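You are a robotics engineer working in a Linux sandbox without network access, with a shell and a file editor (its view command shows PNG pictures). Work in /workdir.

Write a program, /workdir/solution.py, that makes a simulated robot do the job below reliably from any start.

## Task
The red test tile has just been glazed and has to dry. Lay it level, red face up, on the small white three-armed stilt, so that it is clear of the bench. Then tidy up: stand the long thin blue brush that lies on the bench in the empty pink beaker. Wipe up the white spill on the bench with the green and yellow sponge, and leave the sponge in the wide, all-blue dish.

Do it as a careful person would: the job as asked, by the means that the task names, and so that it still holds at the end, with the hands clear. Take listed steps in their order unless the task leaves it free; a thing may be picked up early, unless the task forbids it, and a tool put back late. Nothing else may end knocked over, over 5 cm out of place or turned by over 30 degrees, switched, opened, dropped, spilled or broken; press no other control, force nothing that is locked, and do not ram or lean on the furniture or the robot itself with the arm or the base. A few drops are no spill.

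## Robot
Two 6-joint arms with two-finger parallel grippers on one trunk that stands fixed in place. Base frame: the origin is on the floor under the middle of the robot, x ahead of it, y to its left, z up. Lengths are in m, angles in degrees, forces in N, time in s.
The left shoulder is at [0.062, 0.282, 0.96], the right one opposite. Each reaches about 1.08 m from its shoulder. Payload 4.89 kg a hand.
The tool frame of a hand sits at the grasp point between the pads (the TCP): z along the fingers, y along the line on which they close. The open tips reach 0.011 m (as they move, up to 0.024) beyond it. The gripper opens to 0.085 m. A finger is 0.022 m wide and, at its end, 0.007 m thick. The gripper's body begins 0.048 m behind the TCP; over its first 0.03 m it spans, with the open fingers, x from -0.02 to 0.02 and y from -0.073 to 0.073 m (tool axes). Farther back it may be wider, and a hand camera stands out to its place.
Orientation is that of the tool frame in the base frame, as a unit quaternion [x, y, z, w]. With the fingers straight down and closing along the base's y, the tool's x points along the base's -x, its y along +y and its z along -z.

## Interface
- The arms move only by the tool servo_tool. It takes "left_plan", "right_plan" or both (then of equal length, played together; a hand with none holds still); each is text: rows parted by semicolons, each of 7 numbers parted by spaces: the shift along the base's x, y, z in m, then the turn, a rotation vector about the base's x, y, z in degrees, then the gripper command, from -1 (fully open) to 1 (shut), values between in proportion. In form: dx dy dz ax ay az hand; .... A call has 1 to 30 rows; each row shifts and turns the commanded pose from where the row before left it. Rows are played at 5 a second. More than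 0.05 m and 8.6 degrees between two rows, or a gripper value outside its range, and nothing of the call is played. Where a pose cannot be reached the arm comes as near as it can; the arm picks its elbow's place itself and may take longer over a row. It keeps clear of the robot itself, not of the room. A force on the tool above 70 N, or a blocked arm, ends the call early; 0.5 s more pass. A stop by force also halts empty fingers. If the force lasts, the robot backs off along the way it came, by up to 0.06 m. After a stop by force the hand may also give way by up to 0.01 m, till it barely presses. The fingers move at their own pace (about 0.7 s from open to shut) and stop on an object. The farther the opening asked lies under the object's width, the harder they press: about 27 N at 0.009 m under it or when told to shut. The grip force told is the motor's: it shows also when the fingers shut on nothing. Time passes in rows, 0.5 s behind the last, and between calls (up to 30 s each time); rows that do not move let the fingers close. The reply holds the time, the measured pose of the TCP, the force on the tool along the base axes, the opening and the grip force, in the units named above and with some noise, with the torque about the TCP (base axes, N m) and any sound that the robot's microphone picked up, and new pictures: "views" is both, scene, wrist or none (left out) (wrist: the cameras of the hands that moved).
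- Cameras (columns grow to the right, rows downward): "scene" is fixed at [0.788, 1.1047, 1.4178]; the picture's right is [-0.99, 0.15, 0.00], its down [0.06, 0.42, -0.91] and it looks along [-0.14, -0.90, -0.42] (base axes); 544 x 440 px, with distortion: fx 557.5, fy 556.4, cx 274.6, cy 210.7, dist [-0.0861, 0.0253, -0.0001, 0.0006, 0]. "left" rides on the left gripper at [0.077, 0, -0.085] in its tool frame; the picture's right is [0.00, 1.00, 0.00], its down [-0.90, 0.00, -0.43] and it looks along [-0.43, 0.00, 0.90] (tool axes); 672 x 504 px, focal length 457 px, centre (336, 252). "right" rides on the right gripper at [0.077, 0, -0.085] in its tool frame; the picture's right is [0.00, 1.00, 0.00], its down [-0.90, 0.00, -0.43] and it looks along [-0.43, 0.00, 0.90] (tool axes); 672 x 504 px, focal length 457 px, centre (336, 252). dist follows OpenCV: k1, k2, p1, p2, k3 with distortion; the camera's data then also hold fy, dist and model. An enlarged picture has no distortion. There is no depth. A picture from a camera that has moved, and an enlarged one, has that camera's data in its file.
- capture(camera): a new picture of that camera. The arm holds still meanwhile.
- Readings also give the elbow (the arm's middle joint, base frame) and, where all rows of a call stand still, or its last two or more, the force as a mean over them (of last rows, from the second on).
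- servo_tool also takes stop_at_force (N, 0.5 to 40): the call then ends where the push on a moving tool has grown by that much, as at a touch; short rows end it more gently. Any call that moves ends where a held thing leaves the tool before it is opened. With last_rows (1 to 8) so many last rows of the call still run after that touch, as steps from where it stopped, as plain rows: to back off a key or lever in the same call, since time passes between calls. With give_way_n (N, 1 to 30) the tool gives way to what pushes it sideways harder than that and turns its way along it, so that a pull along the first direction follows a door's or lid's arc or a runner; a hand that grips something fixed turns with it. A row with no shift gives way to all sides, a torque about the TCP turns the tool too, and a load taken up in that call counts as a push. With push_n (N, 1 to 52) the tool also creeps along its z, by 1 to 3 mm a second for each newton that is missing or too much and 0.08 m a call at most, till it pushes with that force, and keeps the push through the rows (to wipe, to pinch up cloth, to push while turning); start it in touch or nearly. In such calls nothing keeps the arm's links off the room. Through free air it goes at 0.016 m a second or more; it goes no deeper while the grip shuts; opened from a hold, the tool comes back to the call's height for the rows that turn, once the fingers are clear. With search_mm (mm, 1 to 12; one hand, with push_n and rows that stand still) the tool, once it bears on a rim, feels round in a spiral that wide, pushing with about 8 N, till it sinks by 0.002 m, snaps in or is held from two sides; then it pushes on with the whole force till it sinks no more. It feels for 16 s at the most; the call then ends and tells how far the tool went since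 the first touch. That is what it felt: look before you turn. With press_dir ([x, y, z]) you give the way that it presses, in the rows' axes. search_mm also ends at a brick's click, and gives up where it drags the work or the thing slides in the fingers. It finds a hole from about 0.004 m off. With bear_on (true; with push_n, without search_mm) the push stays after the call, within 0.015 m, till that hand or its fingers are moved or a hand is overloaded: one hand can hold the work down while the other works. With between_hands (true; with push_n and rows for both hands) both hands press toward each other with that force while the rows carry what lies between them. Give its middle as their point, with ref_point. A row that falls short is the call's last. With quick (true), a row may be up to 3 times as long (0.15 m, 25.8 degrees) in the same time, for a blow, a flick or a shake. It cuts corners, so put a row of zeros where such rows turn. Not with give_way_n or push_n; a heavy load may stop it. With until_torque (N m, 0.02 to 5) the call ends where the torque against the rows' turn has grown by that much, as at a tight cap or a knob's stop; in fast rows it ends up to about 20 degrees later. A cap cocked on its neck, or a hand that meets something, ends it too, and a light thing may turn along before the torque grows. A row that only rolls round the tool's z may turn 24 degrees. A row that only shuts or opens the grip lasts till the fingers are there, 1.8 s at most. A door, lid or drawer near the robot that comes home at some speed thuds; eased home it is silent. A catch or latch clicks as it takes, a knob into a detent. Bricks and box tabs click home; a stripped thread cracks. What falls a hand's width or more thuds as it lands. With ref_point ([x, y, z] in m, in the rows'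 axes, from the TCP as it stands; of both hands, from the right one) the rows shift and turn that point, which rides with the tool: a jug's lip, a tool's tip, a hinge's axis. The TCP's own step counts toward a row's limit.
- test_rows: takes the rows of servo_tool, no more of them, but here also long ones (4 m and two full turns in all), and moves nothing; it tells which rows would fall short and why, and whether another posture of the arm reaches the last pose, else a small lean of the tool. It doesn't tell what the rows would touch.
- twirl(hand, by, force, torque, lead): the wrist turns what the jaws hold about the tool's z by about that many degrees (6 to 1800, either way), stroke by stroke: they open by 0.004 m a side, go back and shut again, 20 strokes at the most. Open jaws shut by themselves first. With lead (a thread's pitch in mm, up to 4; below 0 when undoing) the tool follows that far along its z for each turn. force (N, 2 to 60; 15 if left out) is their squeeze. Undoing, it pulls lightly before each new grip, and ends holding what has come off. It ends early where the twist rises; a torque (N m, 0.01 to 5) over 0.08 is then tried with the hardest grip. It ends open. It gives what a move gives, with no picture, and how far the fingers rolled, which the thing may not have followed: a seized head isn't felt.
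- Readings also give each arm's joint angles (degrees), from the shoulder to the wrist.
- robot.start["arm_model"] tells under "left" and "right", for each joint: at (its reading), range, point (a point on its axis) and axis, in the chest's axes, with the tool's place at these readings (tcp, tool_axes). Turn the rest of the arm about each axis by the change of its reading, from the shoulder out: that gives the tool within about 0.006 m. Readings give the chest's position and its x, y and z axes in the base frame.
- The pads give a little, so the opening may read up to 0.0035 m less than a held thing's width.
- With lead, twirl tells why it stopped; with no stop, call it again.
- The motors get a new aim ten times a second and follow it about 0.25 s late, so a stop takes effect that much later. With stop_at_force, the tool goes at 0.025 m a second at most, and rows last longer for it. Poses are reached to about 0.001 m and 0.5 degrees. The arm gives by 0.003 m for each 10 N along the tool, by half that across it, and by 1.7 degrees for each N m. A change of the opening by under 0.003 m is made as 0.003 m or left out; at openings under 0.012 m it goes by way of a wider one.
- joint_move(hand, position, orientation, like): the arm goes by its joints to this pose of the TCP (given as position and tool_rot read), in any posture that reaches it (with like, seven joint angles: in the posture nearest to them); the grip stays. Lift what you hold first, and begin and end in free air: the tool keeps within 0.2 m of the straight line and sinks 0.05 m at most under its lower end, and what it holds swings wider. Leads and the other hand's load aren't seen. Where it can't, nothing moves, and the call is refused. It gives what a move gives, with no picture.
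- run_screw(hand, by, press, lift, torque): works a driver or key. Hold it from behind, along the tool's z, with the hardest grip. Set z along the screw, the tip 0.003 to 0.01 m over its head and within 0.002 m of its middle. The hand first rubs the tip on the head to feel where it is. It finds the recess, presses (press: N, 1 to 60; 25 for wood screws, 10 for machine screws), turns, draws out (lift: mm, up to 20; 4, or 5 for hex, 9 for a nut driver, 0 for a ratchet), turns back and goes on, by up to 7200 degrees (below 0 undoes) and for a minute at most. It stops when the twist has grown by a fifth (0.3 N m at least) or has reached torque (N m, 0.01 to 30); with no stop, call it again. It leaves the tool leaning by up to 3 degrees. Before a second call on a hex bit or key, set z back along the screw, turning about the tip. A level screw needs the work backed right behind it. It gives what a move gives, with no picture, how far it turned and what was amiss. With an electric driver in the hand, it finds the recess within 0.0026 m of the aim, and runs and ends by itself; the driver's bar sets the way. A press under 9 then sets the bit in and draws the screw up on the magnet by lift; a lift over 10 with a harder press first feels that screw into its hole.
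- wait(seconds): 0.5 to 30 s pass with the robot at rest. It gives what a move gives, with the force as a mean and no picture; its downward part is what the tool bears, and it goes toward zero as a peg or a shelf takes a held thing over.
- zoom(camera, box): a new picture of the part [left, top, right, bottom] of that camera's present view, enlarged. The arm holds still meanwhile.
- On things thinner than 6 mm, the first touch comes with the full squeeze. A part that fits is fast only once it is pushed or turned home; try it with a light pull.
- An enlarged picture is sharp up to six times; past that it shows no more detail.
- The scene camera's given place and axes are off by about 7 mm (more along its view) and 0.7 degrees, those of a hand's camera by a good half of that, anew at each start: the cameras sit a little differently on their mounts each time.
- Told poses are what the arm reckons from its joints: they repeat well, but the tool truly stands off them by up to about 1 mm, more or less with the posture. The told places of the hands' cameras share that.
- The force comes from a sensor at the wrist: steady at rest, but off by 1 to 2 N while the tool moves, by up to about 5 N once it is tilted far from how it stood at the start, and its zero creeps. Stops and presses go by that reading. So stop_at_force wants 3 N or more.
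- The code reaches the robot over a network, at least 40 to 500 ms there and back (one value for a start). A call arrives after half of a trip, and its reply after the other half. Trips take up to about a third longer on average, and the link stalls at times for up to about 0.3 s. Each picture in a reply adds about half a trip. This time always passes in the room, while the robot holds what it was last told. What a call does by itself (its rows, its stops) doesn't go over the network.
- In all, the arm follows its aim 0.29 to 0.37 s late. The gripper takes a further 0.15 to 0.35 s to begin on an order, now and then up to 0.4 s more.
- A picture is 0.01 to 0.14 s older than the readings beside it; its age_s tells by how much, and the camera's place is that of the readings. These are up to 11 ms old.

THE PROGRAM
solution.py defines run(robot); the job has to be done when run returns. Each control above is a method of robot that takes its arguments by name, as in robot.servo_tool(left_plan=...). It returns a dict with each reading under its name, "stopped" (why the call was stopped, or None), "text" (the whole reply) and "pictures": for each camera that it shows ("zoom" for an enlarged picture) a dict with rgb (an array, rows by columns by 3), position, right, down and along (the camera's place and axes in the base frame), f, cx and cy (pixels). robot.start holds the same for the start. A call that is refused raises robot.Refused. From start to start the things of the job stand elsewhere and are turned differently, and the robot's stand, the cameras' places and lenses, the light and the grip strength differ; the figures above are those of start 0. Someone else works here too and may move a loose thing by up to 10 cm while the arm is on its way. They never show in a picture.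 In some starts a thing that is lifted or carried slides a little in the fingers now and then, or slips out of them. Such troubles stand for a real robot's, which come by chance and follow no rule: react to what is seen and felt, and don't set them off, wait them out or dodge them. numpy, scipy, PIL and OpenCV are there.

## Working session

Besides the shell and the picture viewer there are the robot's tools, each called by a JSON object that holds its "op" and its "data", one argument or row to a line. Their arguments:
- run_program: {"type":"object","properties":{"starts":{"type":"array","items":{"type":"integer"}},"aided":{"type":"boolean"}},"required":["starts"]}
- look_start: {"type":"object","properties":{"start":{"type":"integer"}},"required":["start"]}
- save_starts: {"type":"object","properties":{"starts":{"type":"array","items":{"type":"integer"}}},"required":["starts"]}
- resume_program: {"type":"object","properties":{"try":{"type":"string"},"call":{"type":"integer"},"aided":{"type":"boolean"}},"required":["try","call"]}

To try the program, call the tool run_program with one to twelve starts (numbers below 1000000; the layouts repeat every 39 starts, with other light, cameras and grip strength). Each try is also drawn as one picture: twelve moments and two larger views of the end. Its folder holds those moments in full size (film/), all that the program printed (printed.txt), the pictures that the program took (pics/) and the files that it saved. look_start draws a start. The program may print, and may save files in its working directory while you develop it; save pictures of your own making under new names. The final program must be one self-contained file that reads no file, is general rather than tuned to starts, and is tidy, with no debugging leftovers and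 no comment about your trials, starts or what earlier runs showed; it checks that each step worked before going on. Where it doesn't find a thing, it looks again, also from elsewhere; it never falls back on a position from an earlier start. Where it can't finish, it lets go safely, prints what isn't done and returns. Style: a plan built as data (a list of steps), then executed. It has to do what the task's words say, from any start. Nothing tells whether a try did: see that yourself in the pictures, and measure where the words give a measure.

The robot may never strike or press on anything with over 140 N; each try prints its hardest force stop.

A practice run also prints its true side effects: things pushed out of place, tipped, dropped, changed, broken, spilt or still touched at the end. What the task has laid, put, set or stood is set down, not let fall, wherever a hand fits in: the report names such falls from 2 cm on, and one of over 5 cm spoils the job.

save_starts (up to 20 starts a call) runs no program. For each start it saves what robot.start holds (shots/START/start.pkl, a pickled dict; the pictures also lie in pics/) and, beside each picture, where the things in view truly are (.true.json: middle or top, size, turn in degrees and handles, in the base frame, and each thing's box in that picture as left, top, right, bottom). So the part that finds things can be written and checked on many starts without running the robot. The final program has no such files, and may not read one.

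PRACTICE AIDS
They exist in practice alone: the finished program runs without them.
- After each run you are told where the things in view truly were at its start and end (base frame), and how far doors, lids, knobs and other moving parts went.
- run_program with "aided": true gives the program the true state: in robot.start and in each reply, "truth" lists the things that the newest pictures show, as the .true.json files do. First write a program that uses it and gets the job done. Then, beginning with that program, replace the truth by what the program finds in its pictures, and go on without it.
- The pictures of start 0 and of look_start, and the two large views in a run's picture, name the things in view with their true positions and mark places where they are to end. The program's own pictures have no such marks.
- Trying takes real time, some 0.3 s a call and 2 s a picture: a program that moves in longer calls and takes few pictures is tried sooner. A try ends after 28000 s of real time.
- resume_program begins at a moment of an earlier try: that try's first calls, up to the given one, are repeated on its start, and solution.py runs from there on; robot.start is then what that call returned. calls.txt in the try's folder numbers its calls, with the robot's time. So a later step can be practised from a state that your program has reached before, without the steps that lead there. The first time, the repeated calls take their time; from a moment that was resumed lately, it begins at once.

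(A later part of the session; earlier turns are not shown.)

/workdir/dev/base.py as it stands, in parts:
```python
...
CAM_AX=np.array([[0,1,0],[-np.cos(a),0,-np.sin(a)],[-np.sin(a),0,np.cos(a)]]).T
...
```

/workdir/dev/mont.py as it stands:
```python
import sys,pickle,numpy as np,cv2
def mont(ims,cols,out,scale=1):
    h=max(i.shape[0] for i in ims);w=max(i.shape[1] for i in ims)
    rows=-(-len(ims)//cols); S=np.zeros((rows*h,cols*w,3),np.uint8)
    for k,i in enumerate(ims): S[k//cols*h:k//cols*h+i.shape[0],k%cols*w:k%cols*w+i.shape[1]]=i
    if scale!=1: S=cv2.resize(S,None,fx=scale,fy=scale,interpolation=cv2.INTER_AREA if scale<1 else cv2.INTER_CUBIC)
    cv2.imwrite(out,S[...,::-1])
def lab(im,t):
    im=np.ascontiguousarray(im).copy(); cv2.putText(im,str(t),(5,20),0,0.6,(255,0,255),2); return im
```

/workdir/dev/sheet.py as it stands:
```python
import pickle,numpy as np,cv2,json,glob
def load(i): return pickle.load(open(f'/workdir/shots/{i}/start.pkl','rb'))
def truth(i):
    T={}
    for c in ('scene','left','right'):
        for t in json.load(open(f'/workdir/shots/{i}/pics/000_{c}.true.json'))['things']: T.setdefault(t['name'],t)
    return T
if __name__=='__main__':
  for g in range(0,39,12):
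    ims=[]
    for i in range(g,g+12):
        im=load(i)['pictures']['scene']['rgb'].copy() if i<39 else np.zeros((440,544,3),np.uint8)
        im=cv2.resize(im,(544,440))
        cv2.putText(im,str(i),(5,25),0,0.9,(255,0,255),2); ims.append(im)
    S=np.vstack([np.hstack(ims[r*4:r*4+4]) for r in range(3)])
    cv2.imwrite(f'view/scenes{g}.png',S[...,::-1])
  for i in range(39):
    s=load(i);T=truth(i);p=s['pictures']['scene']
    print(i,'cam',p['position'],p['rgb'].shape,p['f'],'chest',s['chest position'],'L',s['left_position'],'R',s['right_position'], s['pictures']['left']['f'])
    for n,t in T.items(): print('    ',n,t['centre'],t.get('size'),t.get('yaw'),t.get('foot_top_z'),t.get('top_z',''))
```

View /workdir/view/a.png

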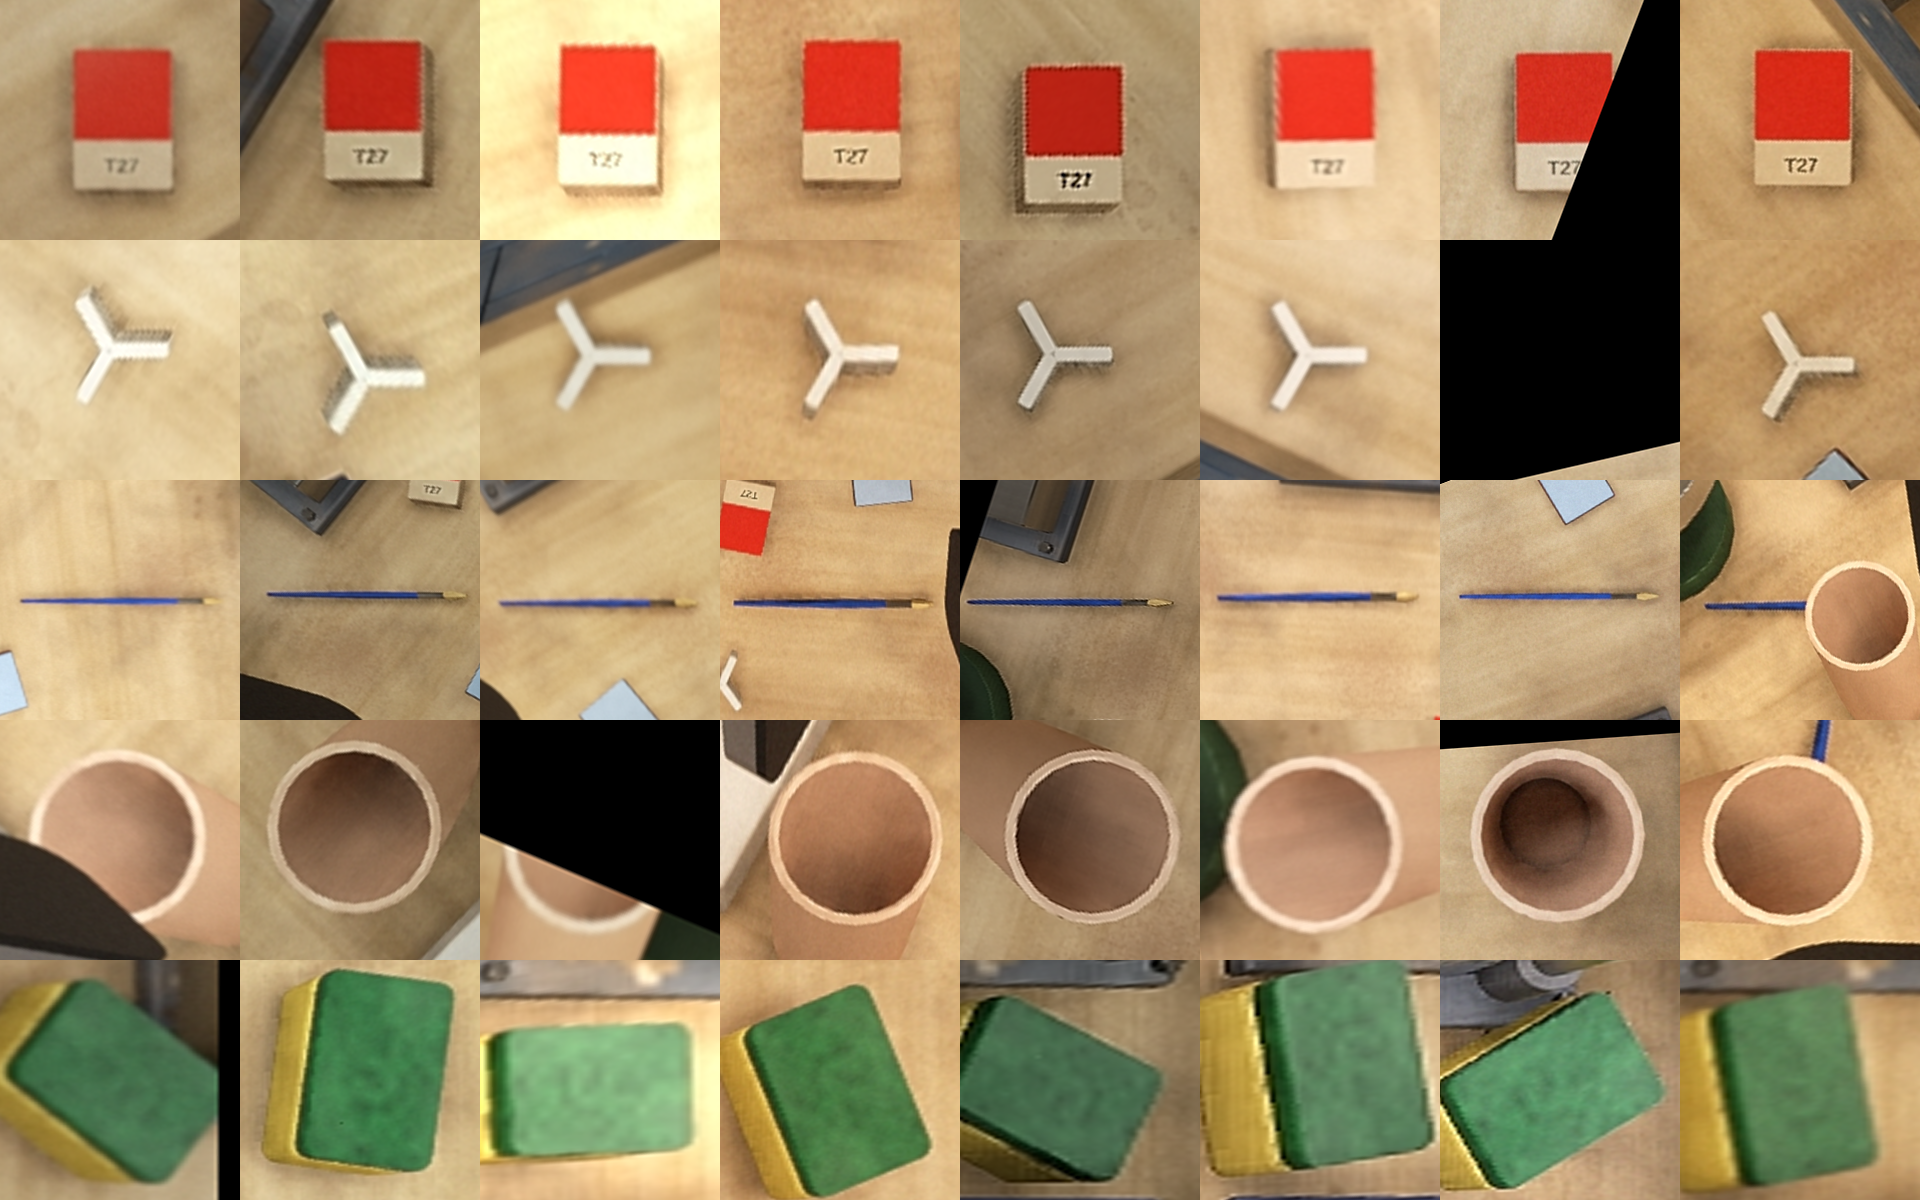

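```bash
cd /workdir; mkdir -p dev/parts; cat > dev/parts/00_head.py <<'E'
"""Tile onto the stilt, brush into the beaker, spill wiped up, sponge into the dish.

Everything is found in the pictures of the hand cameras. Moves are planned against a
model of the arms and of the bench machines, and contacts are made by touch.
Lengths are in m and angles in degrees. A hand pose is (x, y, z, yaw, pitch, roll); a
place on the bench is (x, y, yaw).
"""
import itertools
from dataclasses import dataclass, field

import cv2
import numpy as np
from scipy import ndimage
from scipy.spatial.transform import Rotation

BENCH = 0.88
OPEN = 0.085
CAMERA_AT = np.array([0.077, 0.0, -0.085])
UP = np.array([0.0, 0.0, 1.0])

TILE = (0.070, 0.050, 0.009)
SPONGE = (0.090, 0.060, 0.032)
STILT_HEIGHT = 0.008
BRUSH_LENGTH, BRUSH_RADIUS = 0.200, 0.0035
BEAKER_RADIUS, BEAKER_HEIGHT = 0.0435, 0.104
DISH_RADIUS, DISH_HEIGHT = 0.072, 0.030


class Trouble(Exception):
    """A step did not go as planned and has to be taken up again."""


E
cat > dev/parts/10_geom.py <<'E'
# ---------------------------------------------------------------- geometry

def turn(axis, degrees):
    """Rotation matrices about a base axis (0, 1 or 2)."""
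    angle = np.radians(np.asarray(degrees, float))
    i, j = (axis + 1) % 3, (axis + 2) % 3
    matrix = np.zeros(angle.shape + (3, 3))
    matrix[..., axis, axis] = 1
    matrix[..., i, i] = matrix[..., j, j] = np.cos(angle)
    matrix[..., j, i] = np.sin(angle)
    matrix[..., i, j] = -np.sin(angle)
    return matrix


def axes_of(pose):
    """Tool axes as columns. All angles zero: fingers down, camera on the robot's side.

    A positive pitch swings the fingers away from the camera's side; roll leans them about
    the level line that yaw points along.
    """
    pose = np.asarray(pose, float)
    return turn(2, pose[..., 3]) @ turn(0, pose[..., 5]) @ turn(1, 180 - pose[..., 4])


def to_base(pose, points):
    """Points given in the tool frame, in the base frame, for one pose or many."""
    pose = np.asarray(pose, float)
    return points @ np.swapaxes(axes_of(pose), -1, -2) + pose[..., None, :3]


def on_bench(place, points):
    """Points given in a thing's own frame, in the base frame, for one place or many."""
    place = np.asarray(place, float)
    origin = np.concatenate([place[..., :2], np.full(place.shape[:-1] + (1,), BENCH)], -1)
    return points @ np.swapaxes(turn(2, place[..., 2]), -1, -2) + origin[..., None, :]


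def shifted(pose, shift):
    moved = np.array(pose, float)
    moved[..., :3] += shift
    return moved


def wrap(degrees, period=360):
    return (degrees + period / 2) % period - period / 2


def grid(*values):
    """All combinations of the given values, one to a row."""
    return np.stack(np.meshgrid(*values, indexing="ij"), -1).reshape(-1, len(values)).astype(float)


def line(start, end, count):
    return np.linspace(np.asarray(start, float), np.asarray(end, float), count)


def apart(a, b):
    return np.linalg.norm(np.asarray(a)[..., :2] - np.asarray(b)[..., :2], axis=-1)


def climb(score, start, step, rounds=6):
    """Pattern search for the best score near start; score takes many rows at once."""
    best, step = np.array(start, float), np.array(step, float)
    moves = grid(*[(0, -1, 1) if size else (0,) for size in step])
    for _ in range(rounds):
        for _ in range(8):
            scores = score(best + moves * step)
            pick = int(np.argmax(scores))
            best = best + moves[pick] * step
            if pick == 0:
                break
        step = step / 2
    return best, float(scores[pick])


# ---------------------------------------------------------------- the hand's shape

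def tip_reach(opening):
    """How far the fingertips reach beyond the TCP."""
    return float(np.interp(opening, (0.022, 0.035, 0.046, 0.0595, 0.072, 0.085),
                           (0.0242, 0.023, 0.0215, 0.019, 0.0153, 0.011)))


def tip_corners(opening):
    half = opening / 2
    return grid((-0.011, 0.011), (-half - 0.007, -half, half, half + 0.007), (tip_reach(opening),))


def balls(start, end, radius, count):
    return np.column_stack([line(start, end, count), np.full(count, radius)])


def finger_balls(opening):
    """Balls (x, y, z, radius) that fill the two fingers, in the tool frame."""
    half, tip, share = opening / 2, tip_reach(opening), opening / OPEN
    elbow = (half + 0.020, tip - 0.048)
    knuckle = (0.051 + 0.011 * share ** 0.5, -0.060 - 0.026 * share)
    parts = []
    for side in (-1, 1):
        for x in (-0.006, 0.006):
            parts.append(balls((x, side * (half + 0.004), tip - 0.005),
                               (x, side * (half + 0.006), tip - 0.033), 0.0055, 4))
            parts.append(balls((x, side * elbow[0], elbow[1]),
                               (x, side * knuckle[0], knuckle[1]), 0.013, 4))
        parts.append(balls((0, side * (half + 0.006), tip - 0.052), (0, side * 0.02, -0.075), 0.018, 3))
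    return np.vstack(parts)


BODY_BALLS = np.vstack([
    balls((0, -0.012, -0.072), (0, 0.012, -0.072), 0.024, 2),
    balls((0, 0, -0.120), (0, 0, -0.272), 0.041, 7),
    balls((0.079, 0, -0.100), (0.079, 0, -0.100), 0.021, 1),
    balls((0.045, 0, -0.118), (0.062, 0, -0.110), 0.012, 2),
    balls((-0.044, -0.01, -0.094), (-0.044, 0.01, -0.094), 0.018, 2),
])


E
cat > dev/parts/20_vision.py <<'E'
# ---------------------------------------------------------------- seeing

WOOD = np.array([0.80, 0.66, 0.45], np.float32)


def ramp(value, low, high):
    return np.clip((value - low) / (high - low), 0, 1)


COLOURS = {
    "red": lambda r, g, b: ramp((r - np.maximum(g, b)) / r, 0.25, 0.65),
    "blue": lambda r, g, b: ramp((b - r) / (b + r + 0.05), 0.02, 0.34),
    "cool": lambda r, g, b: ramp((b - r) / (b + r + 0.05), -0.22, 0.12),
    "green": lambda r, g, b: ramp((g - np.maximum(r, b)) / (g + 0.03), -0.08, 0.20),
    "yellow": lambda r, g, b: ramp(1 - b / g, 0.40, 0.65) * ramp(g / r, 0.6, 0.75),
    "white": lambda r, g, b: ramp(b / r, 0.62, 0.86) * ramp(b, 0.35, 0.55),
    "pink": lambda r, g, b: (ramp((r - g) / (np.abs(r - b) + 0.03), 0.36, 0.54)
                             * ramp(g / r, 0.3, 0.45) * ramp(b / r, 0.95, 0.8)),
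    "light": lambda r, g, b: np.log(g + b) / 0.22,
}


class View:
    """One picture of a hand camera, with colours taken relative to the bench's wood."""

    def __init__(self, picture, pose, opening, mount_error):
        self.pose = pose
        self.eye = picture["position"] + axes_of(pose) @ mount_error
        self.axes = np.column_stack([picture[key] for key in ("right", "down", "along")])
        self.focal, self.centre = picture["f"], np.array([picture["cx"], picture["cy"]]) - 0.5
        rgb = cv2.GaussianBlur(picture["rgb"].astype(np.float32) / 255, (0, 0), 0.6) + 0.01
        self.hidden = np.zeros(rgb.shape[:2], np.uint8)
        fingers = finger_balls(opening)
        points = to_base(pose, fingers[:, :3])
        depths = (points - self.eye) @ self.axes[:, 2]
        for pixel, radius in zip(self.project(points), fingers[:, 3] * self.focal / depths):
            cv2.circle(self.hidden, tuple(int(v) for v in pixel), int(radius * 1.1) + 2, 1, -1)
        r, g, b = np.moveaxis(rgb, -1, 0)
        woody = (r > 0.3) & (g > 0.7 * r) & (g < 1.02 * r) & (b > 0.35 * r) & (b < 0.9 * g)
        woody &= np.abs(self.cast(np.stack(np.indices(r.shape)[::-1], -1), BENCH) - self.eye).max(-1) < 0.8
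        self.rgb = rgb * WOOD / (np.median(rgb[woody], 0) if woody.mean() > 0.05 else WOOD)
        self.maps = {}

    def project(self, points):
        local = (points - self.eye) @ self.axes
        return self.centre + self.focal * local[..., :2] / np.maximum(local[..., 2:], 1e-3)

    def cast(self, pixels, height):
        """Where the rays through these pixels meet a level plane."""
        rays = (pixels - self.centre) / self.focal @ self.axes[:, :2].T + self.axes[:, 2]
        return self.eye + rays * (height - self.eye[2]) / np.minimum(rays[..., 2:], -1e-3)

    def sample(self, colour, points):
        """How much of a colour shows at points (rows by columns by 3); NaN where unseen."""
        if colour not in self.maps:
            amount = COLOURS[colour](*np.moveaxis(self.rgb, -1, 0))
            self.maps[colour] = np.where(self.hidden, np.nan, amount).astype(np.float32)
        pixels = np.clip(self.project(points), -10, 10000).astype(np.float32)
        return cv2.remap(self.maps[colour], pixels, None, cv2.INTER_LINEAR, borderValue=np.nan)

    def plan_view(self, colour, area, height, cell):
        """A colour seen from above over area (x0, x1, y0, y1): the cells' points and amounts."""
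        x, y = np.meshgrid(np.arange(area[0], area[1], cell), np.arange(area[2], area[3], cell))
        points = np.dstack([x, y, np.full(x.shape, BENCH + height)])
        return points, self.sample(colour, points)

    def match(self, probes, locate):
        """How well probes fit, from -1 to 1; locate takes their points to the base frame."""
        total = 0
        for colour, weight, more, less in probes:
            contrast = self.sample(colour, locate(more)) - self.sample(colour, locate(less))
            total = total + weight * np.nan_to_num(np.clip(contrast, -1, 1)).mean(-1)
        return total / sum(probe[1] for probe in probes)


def edge(colour, weight, points, outward, inside, outside=None):
    """Probe pairs across an edge, with more of the colour inside than outside."""
    more = np.vstack([points - outward * depth for depth in inside])
    less = np.vstack([points + outward * depth for depth in outside or inside])
    return colour, weight, more, less


def outline(corners, height, count, closed=True):
    """Points along an anticlockwise polygon, and the outward direction at each."""
    corners = np.column_stack([corners, np.full(len(corners), height)])
    sides = list(zip(corners, np.roll(corners, -1, 0)))[:None if closed else -1]
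    points = np.vstack([line(a, b, count + 2)[1:-1] for a, b in sides])
    outward = np.repeat([np.cross(b - a, UP) / np.linalg.norm(b - a) for a, b in sides], count, 0)
    return points, outward


def rectangle(x0, x1, half):
    return [(x1, half), (x0, half), (x0, -half), (x1, -half)]


def circle(radius, height, count=24):
    outward = turn(2, np.arange(count) * 360 / count)[:, :, 0]
    return outward * radius + UP * height, outward


def tile_probes():
    top = TILE[2]
    label = line((-0.022, -0.006, top), (-0.022, 0.006, top), 7)
    bare = outline(rectangle(-0.035, -0.010, 0.025), top, 5, closed=False)
    return [edge("red", 4, *outline(rectangle(-0.0105, 0.0345, 0.0243), top, 5), (0.0007, 0.002, 0.004)),
            edge("light", 1, *bare, (0.0015, 0.003)),
            ("light", 1, np.vstack([label + (0.007, 0, 0), label - (0.007, 0, 0)]), np.vstack([label, label]))]


def stilt_probes():
    arm = outline([(0.007, -0.0035), (0.030, -0.0035), (0.030, 0.0035), (0.007, 0.0035)],
                  STILT_HEIGHT, 3, closed=False)
    arms = [np.vstack([part @ turn(2, angle).T for angle in (0, 120, 240)]) for part in arm]
    return [edge("white", 1, *arms, (0.002, 0.0035), (0.003, 0.006)),
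            edge("light", 1, *arms, (0.001, 0.002, 0.0035), (0.001, 0.002, 0.004))]


def brush_probes():
    """The blue handle runs from the -x end to the dark ferrule; the bristles are at +x."""
    def across(colour, weight, start, end, count):
        axis = np.tile(line((start, 0, BRUSH_RADIUS), (end, 0, BRUSH_RADIUS), count), (2, 1))
        outward = np.repeat([(0, 1, 0), (0, -1, 0)], count, 0)
        return edge(colour, weight, axis, outward, (0, -0.001), (0.007, 0.005))

    colour, weight, ferrule, beside = across("light", 1, 0.058, 0.076, 4)
    ends = np.array([(-0.1, 0, BRUSH_RADIUS), (0.053, 0, BRUSH_RADIUS)])
    return [across("cool", 3, -0.096, 0.049, 12), across("blue", 2, -0.07, 0.049, 8),
            edge("blue", 1, ends, np.array([(-1, 0, 0), (1, 0, 0)]), (0.001, 0.002, 0.004, 0.007, 0.012)),
            (colour, weight, beside, ferrule)]


def beaker_probes():
    rim = circle(BEAKER_RADIUS - 0.003, BEAKER_HEIGHT)
    return [edge("light", 3, *rim, (0.001, 0), (-0.004, -0.007)),
            edge("light", 1, *rim, (0,), (0.005,)),
            edge("pink", 2, *rim, (0.008, 0.025), (0.012, 0.025))]


def face_probes(colour, size, height):
    corners = rectangle(-size[0] / 2, size[0] / 2, size[1] / 2)
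    return [edge(colour, 1, *outline(corners, height, 5), (0.001, 0.003, 0.007))]


def extruder_probes():
    """The feet and the open front of the blue stand, about the middle of its front edge."""
    points, outward = [], []
    for side in (-1, 1):
        for start, end, direction in (
                ((0.005, 0.082, 0.004), (0.08, 0.082, 0.004), (0, 1, 0)),
                ((0, 0.058, 0.002), (0, 0.078, 0.002), (-1, 0, 0)),
                ((0, 0.051, 0.01), (0, 0.051, 0.09), (0, -1, 0)),
                ((0.005, 0.051, 0), (0.06, 0.051, 0), (0, -1, 0)),
                ((0, 0.01, 0.109), (0, 0.04, 0.109), (0, 0, -1)),
                ((0.01, 0.06, 0.12), (0.15, 0.06, 0.12), (0, 1, 0))):
            points.append(line(start, end, 4) * (1, side, 1))
            outward.append(np.tile(np.multiply(direction, (1, side, 1)), (4, 1)))
    return [edge("blue", 1, np.vstack(points), np.vstack(outward), (0.001, 0.003, 0.005), (0.001, 0.003, 0.008))]


@dataclass
class Shape:
    """How a thing looks: a patch of colour to seed the search, and probes to confirm it."""
    probes: list
    colour: str
    height: float
    patch: float
    yaws: tuple = (0,)
    along: tuple = (-0.004, 0, 0.004)
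    across: tuple = (-0.004, 0, 0.004)
    enough: float = 0.5


WIDE = tuple(np.arange(-0.03, 0.031, 0.003))
SHAPES = {
    "tile": Shape(tile_probes(), "red", TILE[2], 0.018, range(0, 360, 10), (-0.016, -0.012, -0.008), enough=0.55),
    "stilt": Shape(stilt_probes(), "white", STILT_HEIGHT, 0.007, range(0, 120, 8)),
    "brush": Shape(brush_probes(), "cool", BRUSH_RADIUS, 0.002, range(0, 360, 2),
                   tuple(np.arange(-0.04, 0.091, 0.01)), (0,)),
    "beaker": Shape(beaker_probes(), "pink", BEAKER_HEIGHT, 0.025, along=WIDE, across=WIDE, enough=0.45),
    "sponge": Shape(face_probes("green", SPONGE, SPONGE[2] - 0.003), "green", SPONGE[2], 0.022,
                    range(0, 180, 10), WIDE[6:15:2], WIDE[6:15:2]),
    "dish": Shape([edge("blue", 1, *circle(DISH_RADIUS - 0.002, DISH_HEIGHT), (0.001, 0.003, 0.008))],
                  "blue", DISH_HEIGHT, 0.045, along=WIDE, across=WIDE, enough=0.4),
    "pan": Shape([edge("blue", 1, *circle(0.024, 0.02), (0.001, 0.003, 0.006))], "blue", 0.02, 0.016),
    "plaque": Shape(face_probes("cool", (0.058, 0.058), 0.004), "cool", 0.004, 0.022, range(0, 90, 10)),
    "extruder": Shape(extruder_probes(), "blue", 0, 0.02, along=tuple(np.arange(-0.25, 0.02, 0.005)),
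                      across=tuple(np.arange(-0.12, 0.121, 0.005)), enough=0.35),
}


def find(shape, view, area, seeds=8):
    """The place in area (x0, x1, y0, y1) where a shape fits a view best, and its score."""
    cell = float(np.clip(shape.patch / 3, 0.0015, 0.005))
    points, amount = view.plan_view(shape.colour, area, shape.height, cell)
    amount = np.nan_to_num(amount)
    patch = shape.patch / cell
    blobs = cv2.GaussianBlur(amount, (0, 0), patch) - cv2.GaussianBlur(amount, (0, 0), 2.5 * patch)
    peaks = (blobs == ndimage.maximum_filter(blobs, int(0.03 / cell))) & (blobs > 0.04)
    offsets = grid(shape.along, shape.across, shape.yaws)
    offsets[:, :2] = (turn(2, offsets[:, 2])[:, :2, :2] @ offsets[:, :2, None])[..., 0]

    def score(places):
        return view.match(shape.probes, lambda local: on_bench(places, local))

    best = None, 0.0
    for seed in points[peaks][np.argsort(-blobs[peaks])[:seeds]]:
        places = offsets + (seed[0], seed[1], 0)
        for start in places[np.argsort(-score(places))[:3]]:
            fit = climb(score, start, (0.003, 0.003, 3 if len(shape.yaws) > 1 else 0), rounds=4)
            if fit[1] > best[1] and area[0] < fit[0][0] < area[1] and area[2] < fit[0][1] < area[3]:
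                best = fit
    return best


def mount_error(pictures, pose):
    """How far a hand camera sits from its told place, from where its open fingers show."""
    bright = np.max([picture["rgb"].max(-1) for picture in pictures], 0).astype(np.float32)
    bright = np.log(cv2.GaussianBlur(bright, (0, 0), 1.0) + 20)
    picture, tool = pictures[-1], axes_of(pose)
    axes = tool.T @ np.column_stack([picture[key] for key in ("right", "down", "along")])
    eye = (picture["position"] - pose[:3]) @ tool
    half, tip = OPEN / 2, TIP_SEEN
    points, outward = [], []
    for side in (-1, 1):
        for start, end, direction in (
                ((0.011, half + 0.002, tip), (0.011, half + 0.006, tip), (0, 0, 1)),
                ((0.007, half, tip), (-0.007, half, tip), (0, -1, 0)),
                ((-0.011, half, tip - 0.004), (-0.011, half, tip - 0.02), (0, -1, 0))):
            points.append(line(start, end, 6) * (1, side, 1))
            outward.append(np.tile(np.multiply(direction, (1, side, 1)), (6, 1)))
    _, _, dark, lit = edge("light", 1, np.vstack(points), np.vstack(outward), (0.0002, 0.0005, 0.001))

    def score(errors):
        def level(points):
            local = (points - eye - errors[:, None]) @ axes
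            pixels = (picture["cx"] - 0.5, picture["cy"] - 0.5) + picture["f"] * local[..., :2] / local[..., 2:]
            return cv2.remap(bright, pixels.astype(np.float32), None, cv2.INTER_LINEAR)
        return np.clip(level(lit) - level(dark), -0.6, 0.6).mean(-1)

    errors = grid(*[np.arange(-0.011, 0.0111, 0.001)] * 3)
    error, fit = climb(score, errors[np.argmax(score(errors))], [0.0005] * 3, rounds=3)
    return error if fit > 0.3 else np.zeros(3)


TIP_SEEN = 0.011
E
cat > dev/build.sh <<'E'
cd /workdir; cat dev/parts/*.py > dev/sol.py
E
sh dev/build.sh; cd dev; cat > tcal.py <<'E'
from sol import *
import sol
from sheet import load
def pose_of(r,h):
    R=Rotation.from_quat(r[h+'_tool_rot']).as_matrix()
    return np.array([*r[h+'_position'],*np.degrees([np.arctan2(-R[0,1],R[1,1]),np.arctan2(-R[2,0],-R[2,2]),np.arcsin(R[2,1])])])
if __name__=='__main__':
  E=[]
  for i in range(39):
    s=load(i)
    for h in ('left','right'):
        p=pose_of(s,h); assert abs(axes_of(p)-Rotation.from_quat(s[h+'_tool_rot']).as_matrix()).max()<1e-6
        E.append(mount_error([s['pictures'][h]],p))
  E=np.array(E)*1000; print((E==0).all(1).sum(),E.mean(0),E.std(0),abs(E).max(0))
E
python3 tcal.py
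```

```text
0 [0.44551282 0.06891026 0.65705128] [3.43329228 2.36440344 4.22567681] [ 9.    6.25 10.75]
```

```bash
cd /workdir/dev; sed -i '/^TIP_SEEN/d; s/half, tip = OPEN \/ 2, TIP_SEEN/half, tip = OPEN \/ 2, tip_reach(OPEN)/' parts/20_vision.py; sh build.sh; cat > tfind.py <<'E'
from sol import *
from tcal import pose_of
from sheet import truth
import pickle,sys,time
N={'tile':'glaze test tile','stilt':'kiln stilt','brush':'underglaze brush','beaker':'bisque beaker','sponge':'sponge','dish':'stoneware dish','plaque':'powdered enamel plaque','pan':'underglaze pan'}
def tplace(n,t):
    c=np.array(t['centre'][:2]); y=t.get('yaw',0)
    if n=='tile': y+=90
    if n=='stilt': c=c-0.0067*np.array([np.cos(np.radians(y)),np.sin(np.radians(y))])
    if n=='sponge':
        k=np.array(t['corners']); e=max([k[1]-k[0],k[2]-k[1]],key=lambda v:np.linalg.norm(v[:2])); y=np.degrees(np.arctan2(e[1],e[0]))
    return np.array([*c,y])
PER={'tile':360,'stilt':120,'brush':360,'sponge':180,'plaque':90}
if __name__=='__main__':
 for s in (0,2,4,7,11,12,19,25,27,28,37,38):
    S=pickle.load(open(f'../runs/006_start{s}/shots.pkl','rb')); T=truth(s)
    err={h:mount_error([p for c,p,r in S if c==h],pose_of([r for c,p,r in S if c==h][-1],h)) for h in ('left','right')}
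    V=[View(p,pose_of(r,c),OPEN,err[c]) for c,p,r in S]
    t0=time.time()
    e,sc=find(SHAPES['extruder'],V[1],(.5,1.3,-.4,.1),4); out=f'{s:2d} ex {np.round(e[:2]-(.687,-.18),3)} {sc:.2f}|'
    area=(e[0]-.40,e[0]+.22,e[1]-.42,e[1]+.75)
    for n in N:
        if N[n] not in T: continue
        F=[find(SHAPES[n],v,area) for v in V]; t=tplace(n,T[N[n]])
        good=[f for f in F if f[0] is not None and apart(f[0],t)<.025]; bad=[f[1] for f in F if f[0] is not None and apart(f[0],t)>=.025]
        if good:
            p,sc=max(good,key=lambda f:f[1]); out+=f' {n[:3]} {sc:.2f}/{max(bad+[0]):.2f} {1000*(p[0]-t[0]):.0f},{1000*(p[1]-t[1]):.0f}'+(f',{wrap(p[2]-t[2],PER[n]):.0f}' if n in PER else '')+'|'
        else: out+=f' {n[:3]} -/{max(bad+[0]):.2f}|'
    print(out,'%.0fs'%(time.time()-t0))
E
python3 tfind.py
```

```text
Traceback (most recent call last):
  File "/workdir/dev/tfind.py", line 17, in <module>
    err={h:mount_error([p for c,p,r in S if c==h],pose_of([r for c,p,r in S if c==h][-1],h)) for h in ('left','right')}
                                                  ~~~~~~~^^^^^^^^^^^^^^^^^^^^^^^^^^^^^^^^^^
  File "/workdir/dev/tcal.py", line 5, in pose_of
    R=Rotation.from_quat(r[h+'_tool_rot']).as_matrix()
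                         ~^^^^^^^^^^^^^^^
KeyError: 'left_tool_rot'
```

```bash
cd /workdir/dev; python3 -c "
import pickle
S=pickle.load(open('../runs/006_start0/shots.pkl','rb')); print(S[0][2])"
cat >> tcal.py <<'E'
def pose_pic(p):
    from base import CAM_AX
    R=np.column_stack([p['right'],p['down'],p['along']])@CAM_AX.T
    return np.array([*(p['position']-R@[0.0768,0,-0.0848]),*np.degrees([np.arctan2(-R[0,1],R[1,1]),np.arctan2(-R[2,0],-R[2,2]),np.arcsin(R[2,1])])])
E
python3 -c "
from tcal import *
for i in range(4):
    s=load(i); print(pose_of(s,'left')-pose_pic(s['pictures']['left']))"
sed -i 's/from tcal import pose_of/from tcal import pose_of,pose_pic/; s/pose_of(\[r for c,p,r in S if c==h\]\[-1\],h)/pose_pic([p for c,p,r in S if c==h][-1])/; s/pose_of(r,c)/pose_pic(p)/' tfind.py; python3 tfind.py
```

```text
{'stopped': None, 'text': 'taken', 'taken': ''}
[ 5.35411610e-05 -3.29780019e-04  6.98375992e-05  5.15661876e-02
 -1.41974626e-01  0.00000000e+00]
[ 0.00039702 -0.00049627 -0.00018486  0.01145923 -0.13749183 -0.04010705]
[-0.00045481 -0.00104382 -0.00014645 -0.00572958 -0.10670149 -0.02291831]
[ 0.00029336  0.00060885 -0.00020804  0.02864789 -0.07590901 -0.02291831]
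 0 ex [0.313 0.1  ] 0.25| til 0.81/0.19 2,2,-0| sti 0.81/0.33 2,1,0| bru 0.76/0.22 -0,-0,-0| bea 0.62/0.27 -1,-3| spo 0.55/0.19 -4,0,0| dis 0.73/0.00 1,3| pla 0.49/0.37 -0,-0,0| 3s
 2 ex [0.264 0.003] 0.33| til 0.81/0.22 -3,-2,1| sti -/0.34| bru 0.83/0.24 6,6,0| bea 0.86/0.34 -3,-2| spo 0.63/0.24 -5,1,0| dis 0.73/0.05 1,3| 3s
 4 ex [ 0.3   -0.003] 0.32| til 0.84/0.09 -6,-2,0| sti -/0.36| bru 0.73/0.23 -4,5,0| bea -/0.25| spo 0.57/0.27 -12,-4,0| dis 0.75/0.00 -10,-4| pla 0.63/0.36 -4,-4,-1| 3s
 7 ex [0.311 0.051] 0.23| til 0.78/0.00 1,-2,-0| sti 0.98/0.40 1,-2,-0| bru 0.71/0.22 3,1,-1| bea -/0.26| spo 0.60/0.28 -5,-2,1| dis 0.73/0.00 -1,-0| pan 0.86/0.08 3,-1| 3s
11 ex [0.315 0.046] 0.27| til 0.84/0.21 4,-2,0| sti 0.93/0.45 4,-2,0| bru 0.88/0.23 0,-4,-0| bea 0.86/0.29 -1,-4| spo 0.65/0.16 1,1,-0| dis 0.56/0.00 -1,-3| pla 0.60/0.36 5,-0,-0| 3s
12 ex [0.303 0.   ] 0.31| til 0.85/0.19 -4,-0,-0| sti -/0.40| bru 0.85/0.37 -1,2,0| bea 0.85/0.24 -1,0| spo 0.59/0.10 -5,1,-1| dis 0.75/0.00 -6,0| 3s
19 ex [ 0.255 -0.003] 0.36| til 0.83/0.25 -3,-4,-0| sti -/0.35| bru 0.90/0.71 5,6,-0| bea 0.85/0.36 -2,3| spo 0.50/0.33 -11,-4,-0| dis 0.41/0.00 -7,-3| pla 0.60/0.34 1,4,1| 3s
25 ex [0.326 0.053] 0.28| til 0.83/0.22 7,3,1| sti -/0.40| bru 0.80/0.42 -4,5,0| bea 0.85/0.25 -5,4| spo 0.51/0.19 7,1,0| dis 0.73/0.00 9,3| 3s
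27 ex [0.254 0.098] 0.33| til 0.84/0.00 -0,-1,1| sti -/0.48| bru 0.89/0.27 1,1,-0| bea 0.85/0.25 -0,-1| spo 0.51/0.30 -10,-2,1| dis 0.81/0.00 -7,-0| pla 0.61/0.39 -1,-1,-0| pan 0.85/0.21 -3,2| 3s
28 ex [0.007 0.   ] 0.29| til 0.62/0.21 -2,2,1| sti -/0.49| bru 0.99/0.36 0,0,0| bea 0.90/0.28 -1,-0| spo 0.64/0.39 -9,5,-0| dis 0.84/0.07 -1,0| pla 0.58/0.38 -1,1,0| pan 0.99/0.34 1,-0| 3s
37 ex [0.257 0.054] 0.30| til 0.84/0.17 -0,1,-1| sti -/0.38| bru 0.88/0.50 -3,2,-1| bea 0.87/0.24 -3,1| spo 0.56/0.24 -8,0,1| dis 0.77/0.03 -4,3| pla 0.57/0.41 1,2,-0| pan 0.91/0.12 -1,2| 3s
38 ex [0.261 0.052] 0.28| til 0.87/0.14 -2,-0,-0| sti -/0.35| bru 0.51/0.36 10,20,-180| bea 0.85/0.36 -4,2| spo 0.58/0.22 -5,-1,-0| dis 0.78/0.04 -3,0| 3s
```

```bash
cd /workdir/dev; cat > tex.py <<'E'
from sol import *
from tcal import *
from mont import *
ims=[]
for s,k in ((0,1),(7,1),(28,1),(19,1)):
    S=pickle.load(open(f'../runs/006_start{s}/shots.pkl','rb'))
    P=[p for c,p,r in S if c=='right']; err=mount_error(P,pose_pic(P[-1])); v=View(S[k][1],pose_pic(S[k][1]),OPEN,err)
    e,sc=find(SHAPES['extruder'],v,(.5,1.3,-.4,.1),4)
    c=v.project(on_bench(e,np.array([[0.04,0,0.05]])))[0].astype(int); x0,y0=c[0]-100,min(c[1]-80,504-160)
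    for im in (S[k][1]['rgb'],np.dstack([np.nan_to_num(v.maps['blue'])*255]*3).astype(np.uint8)):
        im=cv2.resize(im[y0:y0+160,x0:x0+200],None,fx=2.5,fy=2.5,interpolation=cv2.INTER_CUBIC)
        _,_,a,b=SHAPES['extruder'].probes[0]
        for pts,col in ((a,(255,0,0)),(b,(0,255,0))):
            for u in v.project(on_bench(e,pts)): cv2.circle(im,tuple(((u-(x0,y0)+.5)*2.5).astype(int).tolist()),1,col,-1)
        ims.append(im[::-1,::-1])
mont(ims,4,'../view/a.png')
E
python3 tex.py
```

```text
(no output)
```

View /workdir/view/a.png

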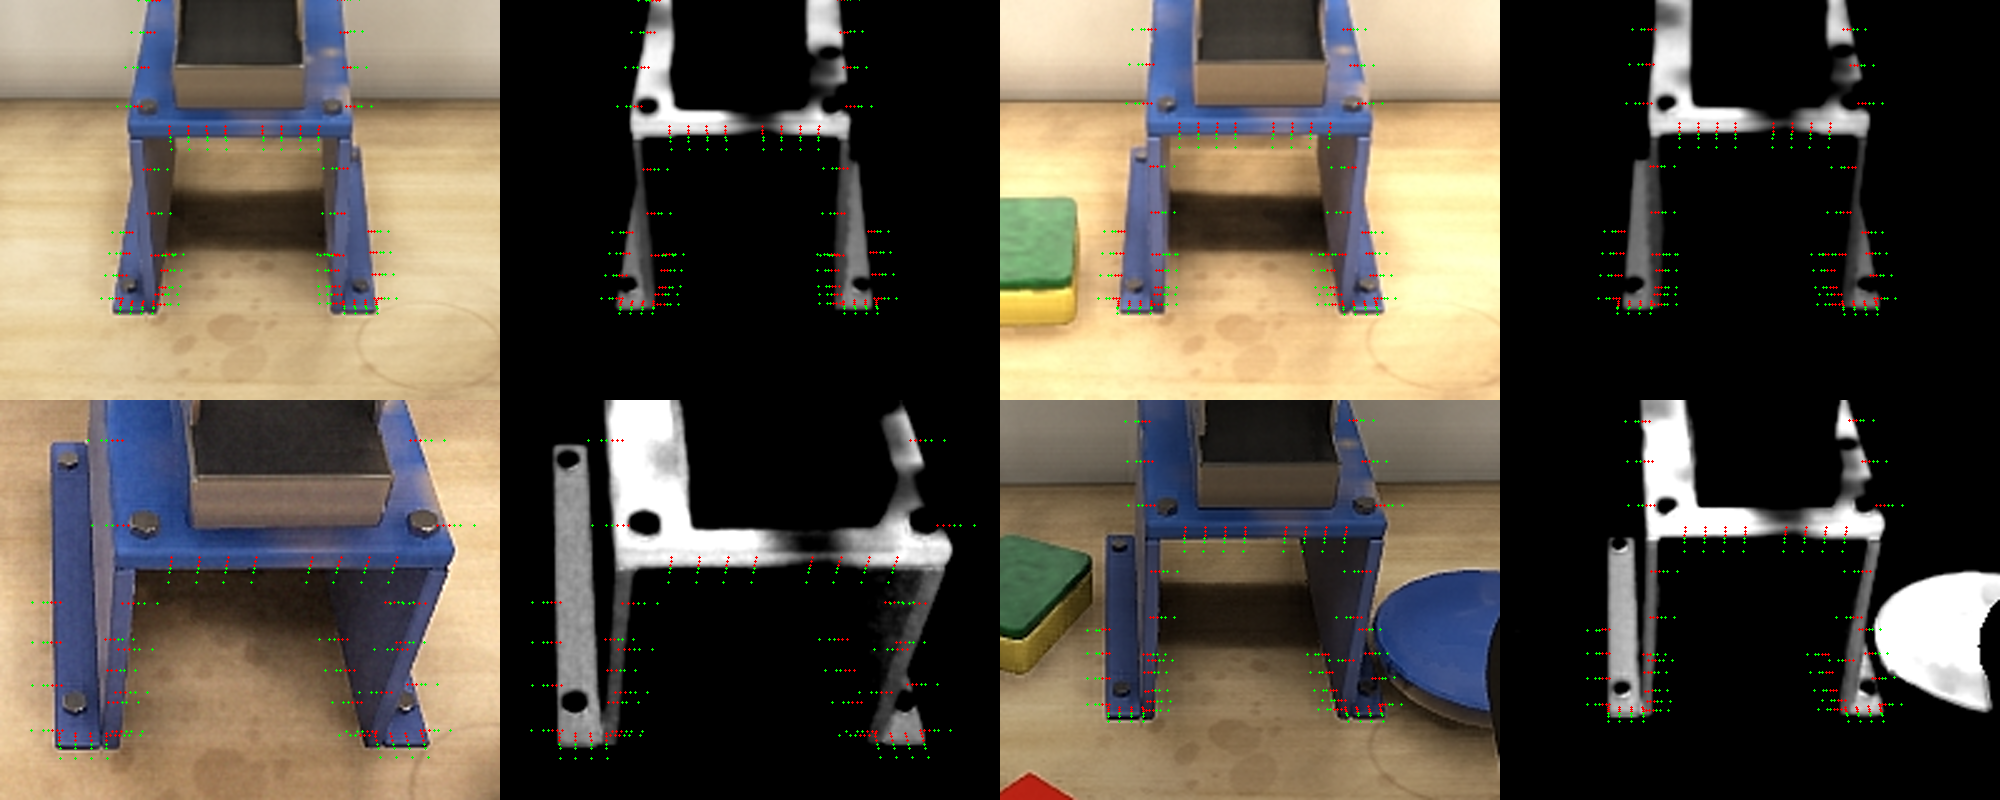

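```bash
cd /workdir; python3 - <<'E'
import re
p='dev/parts/20_vision.py'; s=open(p).read()
a=s.index('def extruder_probes'); b=s.index('@dataclass\nclass Shape')
s=s[:a]+'''def mirrored(*edges):
    """Points along edges (start, end, outward) and their mirror images in y, with directions."""
    sides = [np.array([1, side, 1]) for side in (-1, 1)]
    return (np.vstack([line(start, end, 6) * side for side in sides for start, end, _ in edges]),
            np.repeat([outward * side for side in sides for _, _, outward in edges], 6, 0))


def extruder_probes():
    """The feet and the top plate of the blue stand, about the middle of its front edge."""
    feet = mirrored(((0.005, 0.081, 0.003), (0.08, 0.081, 0.003), (0, 1, 0)),
                    ((0, 0.056, 0.002), (0, 0.078, 0.002), (-1, 0, 0)),
                    ((0.003, 0.053, 0), (0.04, 0.053, 0), (0, -1, 0)))
    plate = mirrored(((0, 0.02, 0.107), (0, 0.045, 0.107), (0, 0, -1)),
                     ((0.03, 0.061, 0.118), (0.15, 0.061, 0.118), (0, 1, 0)))
    return [edge("cool", 2, *feet, (0.001, 0.003, 0.005), (0.001, 0.003, 0.008)),
            edge("blue", 1, *plate, (0.001, 0.003, 0.006))]


'''+s[b:]
a=s.index("    points, outward = [], []\n    for side in (-1, 1):\n        for start, end, direction in (\n                ((0.011, half + 0.002"); b=s.index("    def score(errors)")
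s=s[:a]+'''    fingers = mirrored(((0.011, half + 0.002, tip), (0.011, half + 0.006, tip), (0, 0, 1)),
                       ((0.007, half, tip), (-0.007, half, tip), (0, -1, 0)),
                       ((-0.011, half, tip - 0.004), (-0.011, half, tip - 0.02), (0, -1, 0)))
    outline_probe = edge("light", 1, *fingers, (0.0002, 0.0005, 0.001))

'''+s[b:]
s=s.replace("level(lit) - level(dark)","level(outline_probe.less) - level(outline_probe.more)")
a=s.index("    def match("); b=s.index("def outline(")
s=s[:a]+'''    def match(self, probes, locate):
        """How well probes fit, from -1 to 1; locate takes their points to the base frame."""
        total = 0
        for probe in probes:
            more, less = locate(probe.more), locate(probe.less)
            if probe.skirt:
                facing = np.sum((less - more) * (self.eye - more), -1, keepdims=True) > 0
                more, less = (points - facing * probe.skirt * UP for points in (more, less))
            contrast = self.sample(probe.colour, more) - self.sample(probe.colour, less)
            total = total + probe.weight * np.nan_to_num(np.clip(contrast, -1, 1)).mean(-1)
        return total / sum(probe.weight for probe in probes)


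@dataclass
class Probe:
    """Pairs of points on a thing, one with more of a colour than the other.

    skirt is how far the colour runs down those sides that face the camera.
    """
    colour: str
    weight: float
    more: np.ndarray
    less: np.ndarray
    skirt: float = 0.0


def edge(colour, weight, points, outward, inside, outside=None, skirt=0.0):
    """A probe across an edge, with more of the colour inside than outside."""
    more = np.vstack([points - outward * depth for depth in inside])
    less = np.vstack([points + outward * depth for depth in outside or inside])
    return Probe(colour, weight, more, less, skirt)


'''+s[b:]
s=s.replace('''("light", 1, np.vstack([label + (0.007, 0, 0), label - (0.007, 0, 0)]), np.vstack([label, label]))]''','''Probe("light", 1, np.vstack([label + (0.007, 0, 0), label - (0.007, 0, 0)]), np.vstack([label, label]))]''')
s=s.replace('colour, weight, ferrule, beside = across("light", 1, 0.058, 0.076, 4)','ferrule = across("light", 1, 0.058, 0.076, 4)').replace('(colour, weight, beside, ferrule)]','Probe("light", 1, ferrule.less, ferrule.more)]')
s=s.replace('def face_probes(colour, size, height):','def face_probes(colour, size, skirt=0.0):').replace('*outline(corners, height, 5), (0.001, 0.003, 0.007))]','*outline(corners, size[2], 5), (0.001, 0.003, 0.007), skirt=skirt)]')
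s=s.replace('face_probes("green", SPONGE, SPONGE[2] - 0.003)','face_probes("green", SPONGE, skirt=0.007)').replace('face_probes("cool", (0.058, 0.058), 0.004)','face_probes("cool", (0.058, 0.058, 0.004))')
s=s.replace('''    blobs = cv2.GaussianBlur(amount, (0, 0), patch) - cv2.GaussianBlur(amount, (0, 0), 2.5 * patch)
''','''    amount = cv2.morphologyEx(amount, cv2.MORPH_TOPHAT, np.ones((int(shape.width / cell),) * 2, np.uint8))
    blobs = cv2.GaussianBlur(amount, (0, 0), patch) - cv2.GaussianBlur(amount, (0, 0), 2.5 * patch)
''')
s=s.replace("    enough: float = 0.5\n","    width: float = 0.25\n    enough: float = 0.5\n")
s=s.replace('range(0, 120, 8)),','range(0, 120, 8), width=0.022, enough=0.6),').replace("tuple(np.arange(-0.04, 0.091, 0.01)), (0,)),","tuple(np.arange(-0.04, 0.091, 0.01)), (0,), width=0.016, enough=0.6),")
s=s.replace("seeds=8","seeds=10")
open(p,'w').write(s)
E
sh dev/build.sh; cd dev; sed -i 's/(.687,-.18)/(.69,-.18)/' tfind.py; python3 tfind.py
```

```text
 0 ex [0.305 0.103] 0.53| til 0.81/0.19 1,2,-0| sti 0.81/0.00 2,1,0| bru 0.76/0.23 -0,-0,-0| bea 0.62/0.27 -1,-3| spo 0.74/0.00 -1,0,-1| dis 0.73/0.00 0,3| pla 0.49/0.36 -0,-0,0| 3s
 2 ex [0.257 0.002] 0.59| til 0.81/0.22 -3,-2,1| sti 0.85/0.46 3,2,0| bru 0.83/0.24 7,6,0| bea 0.86/0.34 -3,-2| spo 0.83/0.22 -2,-0,0| dis 0.73/0.05 1,3| 3s
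 4 ex [ 0.3   -0.005] 0.53| til 0.84/0.09 -6,-2,0| sti 0.97/0.47 -6,-3,-0| bru 0.73/0.23 -3,5,0| bea -/0.25| spo 0.83/0.27 -7,-4,0| dis 0.75/0.00 -10,-4| pla 0.63/0.36 -4,-4,-1| 3s
 7 ex [0.304 0.048] 0.50| til 0.78/0.00 1,-2,-0| sti 0.98/0.29 1,-2,-0| bru 0.71/0.20 2,1,-1| bea -/0.27| spo 0.74/0.20 0,-2,-0| dis 0.73/0.00 -1,0| pan 0.86/0.08 3,-1| 3s
11 ex [0.308 0.046] 0.53| til 0.84/0.21 4,-2,-0| sti 0.93/0.46 4,-2,1| bru 0.87/0.23 0,-3,-0| bea 0.86/0.29 -1,-4| spo 0.89/0.15 -1,-2,-0| dis 0.56/0.00 -1,-3| pla 0.60/0.36 5,-1,-1| 3s
12 ex [ 0.298 -0.   ] 0.56| til 0.85/0.19 -4,-0,-1| sti 0.96/0.40 -3,-1,0| bru 0.85/0.37 -1,2,0| bea 0.85/0.24 -1,0| spo 0.82/0.09 -1,2,-0| dis 0.75/0.00 -7,0| 3s
19 ex [ 0.248 -0.004] 0.58| til 0.83/0.25 -3,-4,-0| sti 0.86/0.42 -1,-3,0| bru 0.90/0.71 5,6,-0| bea 0.85/0.36 -2,3| spo 0.84/0.27 -5,-4,0| dis 0.41/0.00 -7,-3| pla 0.60/0.35 1,4,0| 3s
25 ex [0.316 0.052] 0.57| til 0.83/0.22 7,3,1| sti 0.68/0.39 -2,4,-0| bru 0.80/0.42 -5,5,0| bea 0.86/0.25 -6,3| spo 0.67/0.19 14,3,-0| dis 0.73/0.00 8,3| 3s
27 ex [0.249 0.101] 0.56| til 0.84/0.00 -0,-0,1| sti 0.73/0.48 0,0,-0| bru 0.89/0.26 0,0,0| bea 0.85/0.25 -0,-1| spo 0.75/0.26 -5,1,-1| dis 0.81/0.06 -7,-0| pla 0.61/0.39 -1,-1,0| pan 0.85/0.21 -3,2| 3s
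28 ex [ 0.003 -0.001] 0.57| til 0.62/0.21 -2,2,1| sti -/0.46| bru 0.99/0.36 0,1,0| bea 0.90/0.28 -1,-0| spo 0.92/0.42 -5,4,0| dis 0.84/0.08 -0,0| pla 0.58/0.38 -1,1,1| pan 0.99/0.34 1,0| 3s
37 ex [0.251 0.052] 0.58| til 0.84/0.18 -0,2,-0| sti 0.94/0.48 -3,-0,0| bru 0.88/0.50 -2,2,-1| bea 0.87/0.36 -3,1| spo 0.80/0.20 -3,2,0| dis 0.77/0.03 -4,3| pla 0.56/0.40 1,2,0| pan 0.91/0.10 -1,2| 4s
38 ex [0.253 0.049] 0.54| til 0.88/0.14 -2,0,-0| sti 0.93/0.49 -1,-2,0| bru 0.51/0.26 9,20,-179| bea 0.85/0.36 -4,2| spo 0.75/0.22 -0,0,-1| dis 0.78/0.04 -3,0| 3s
```

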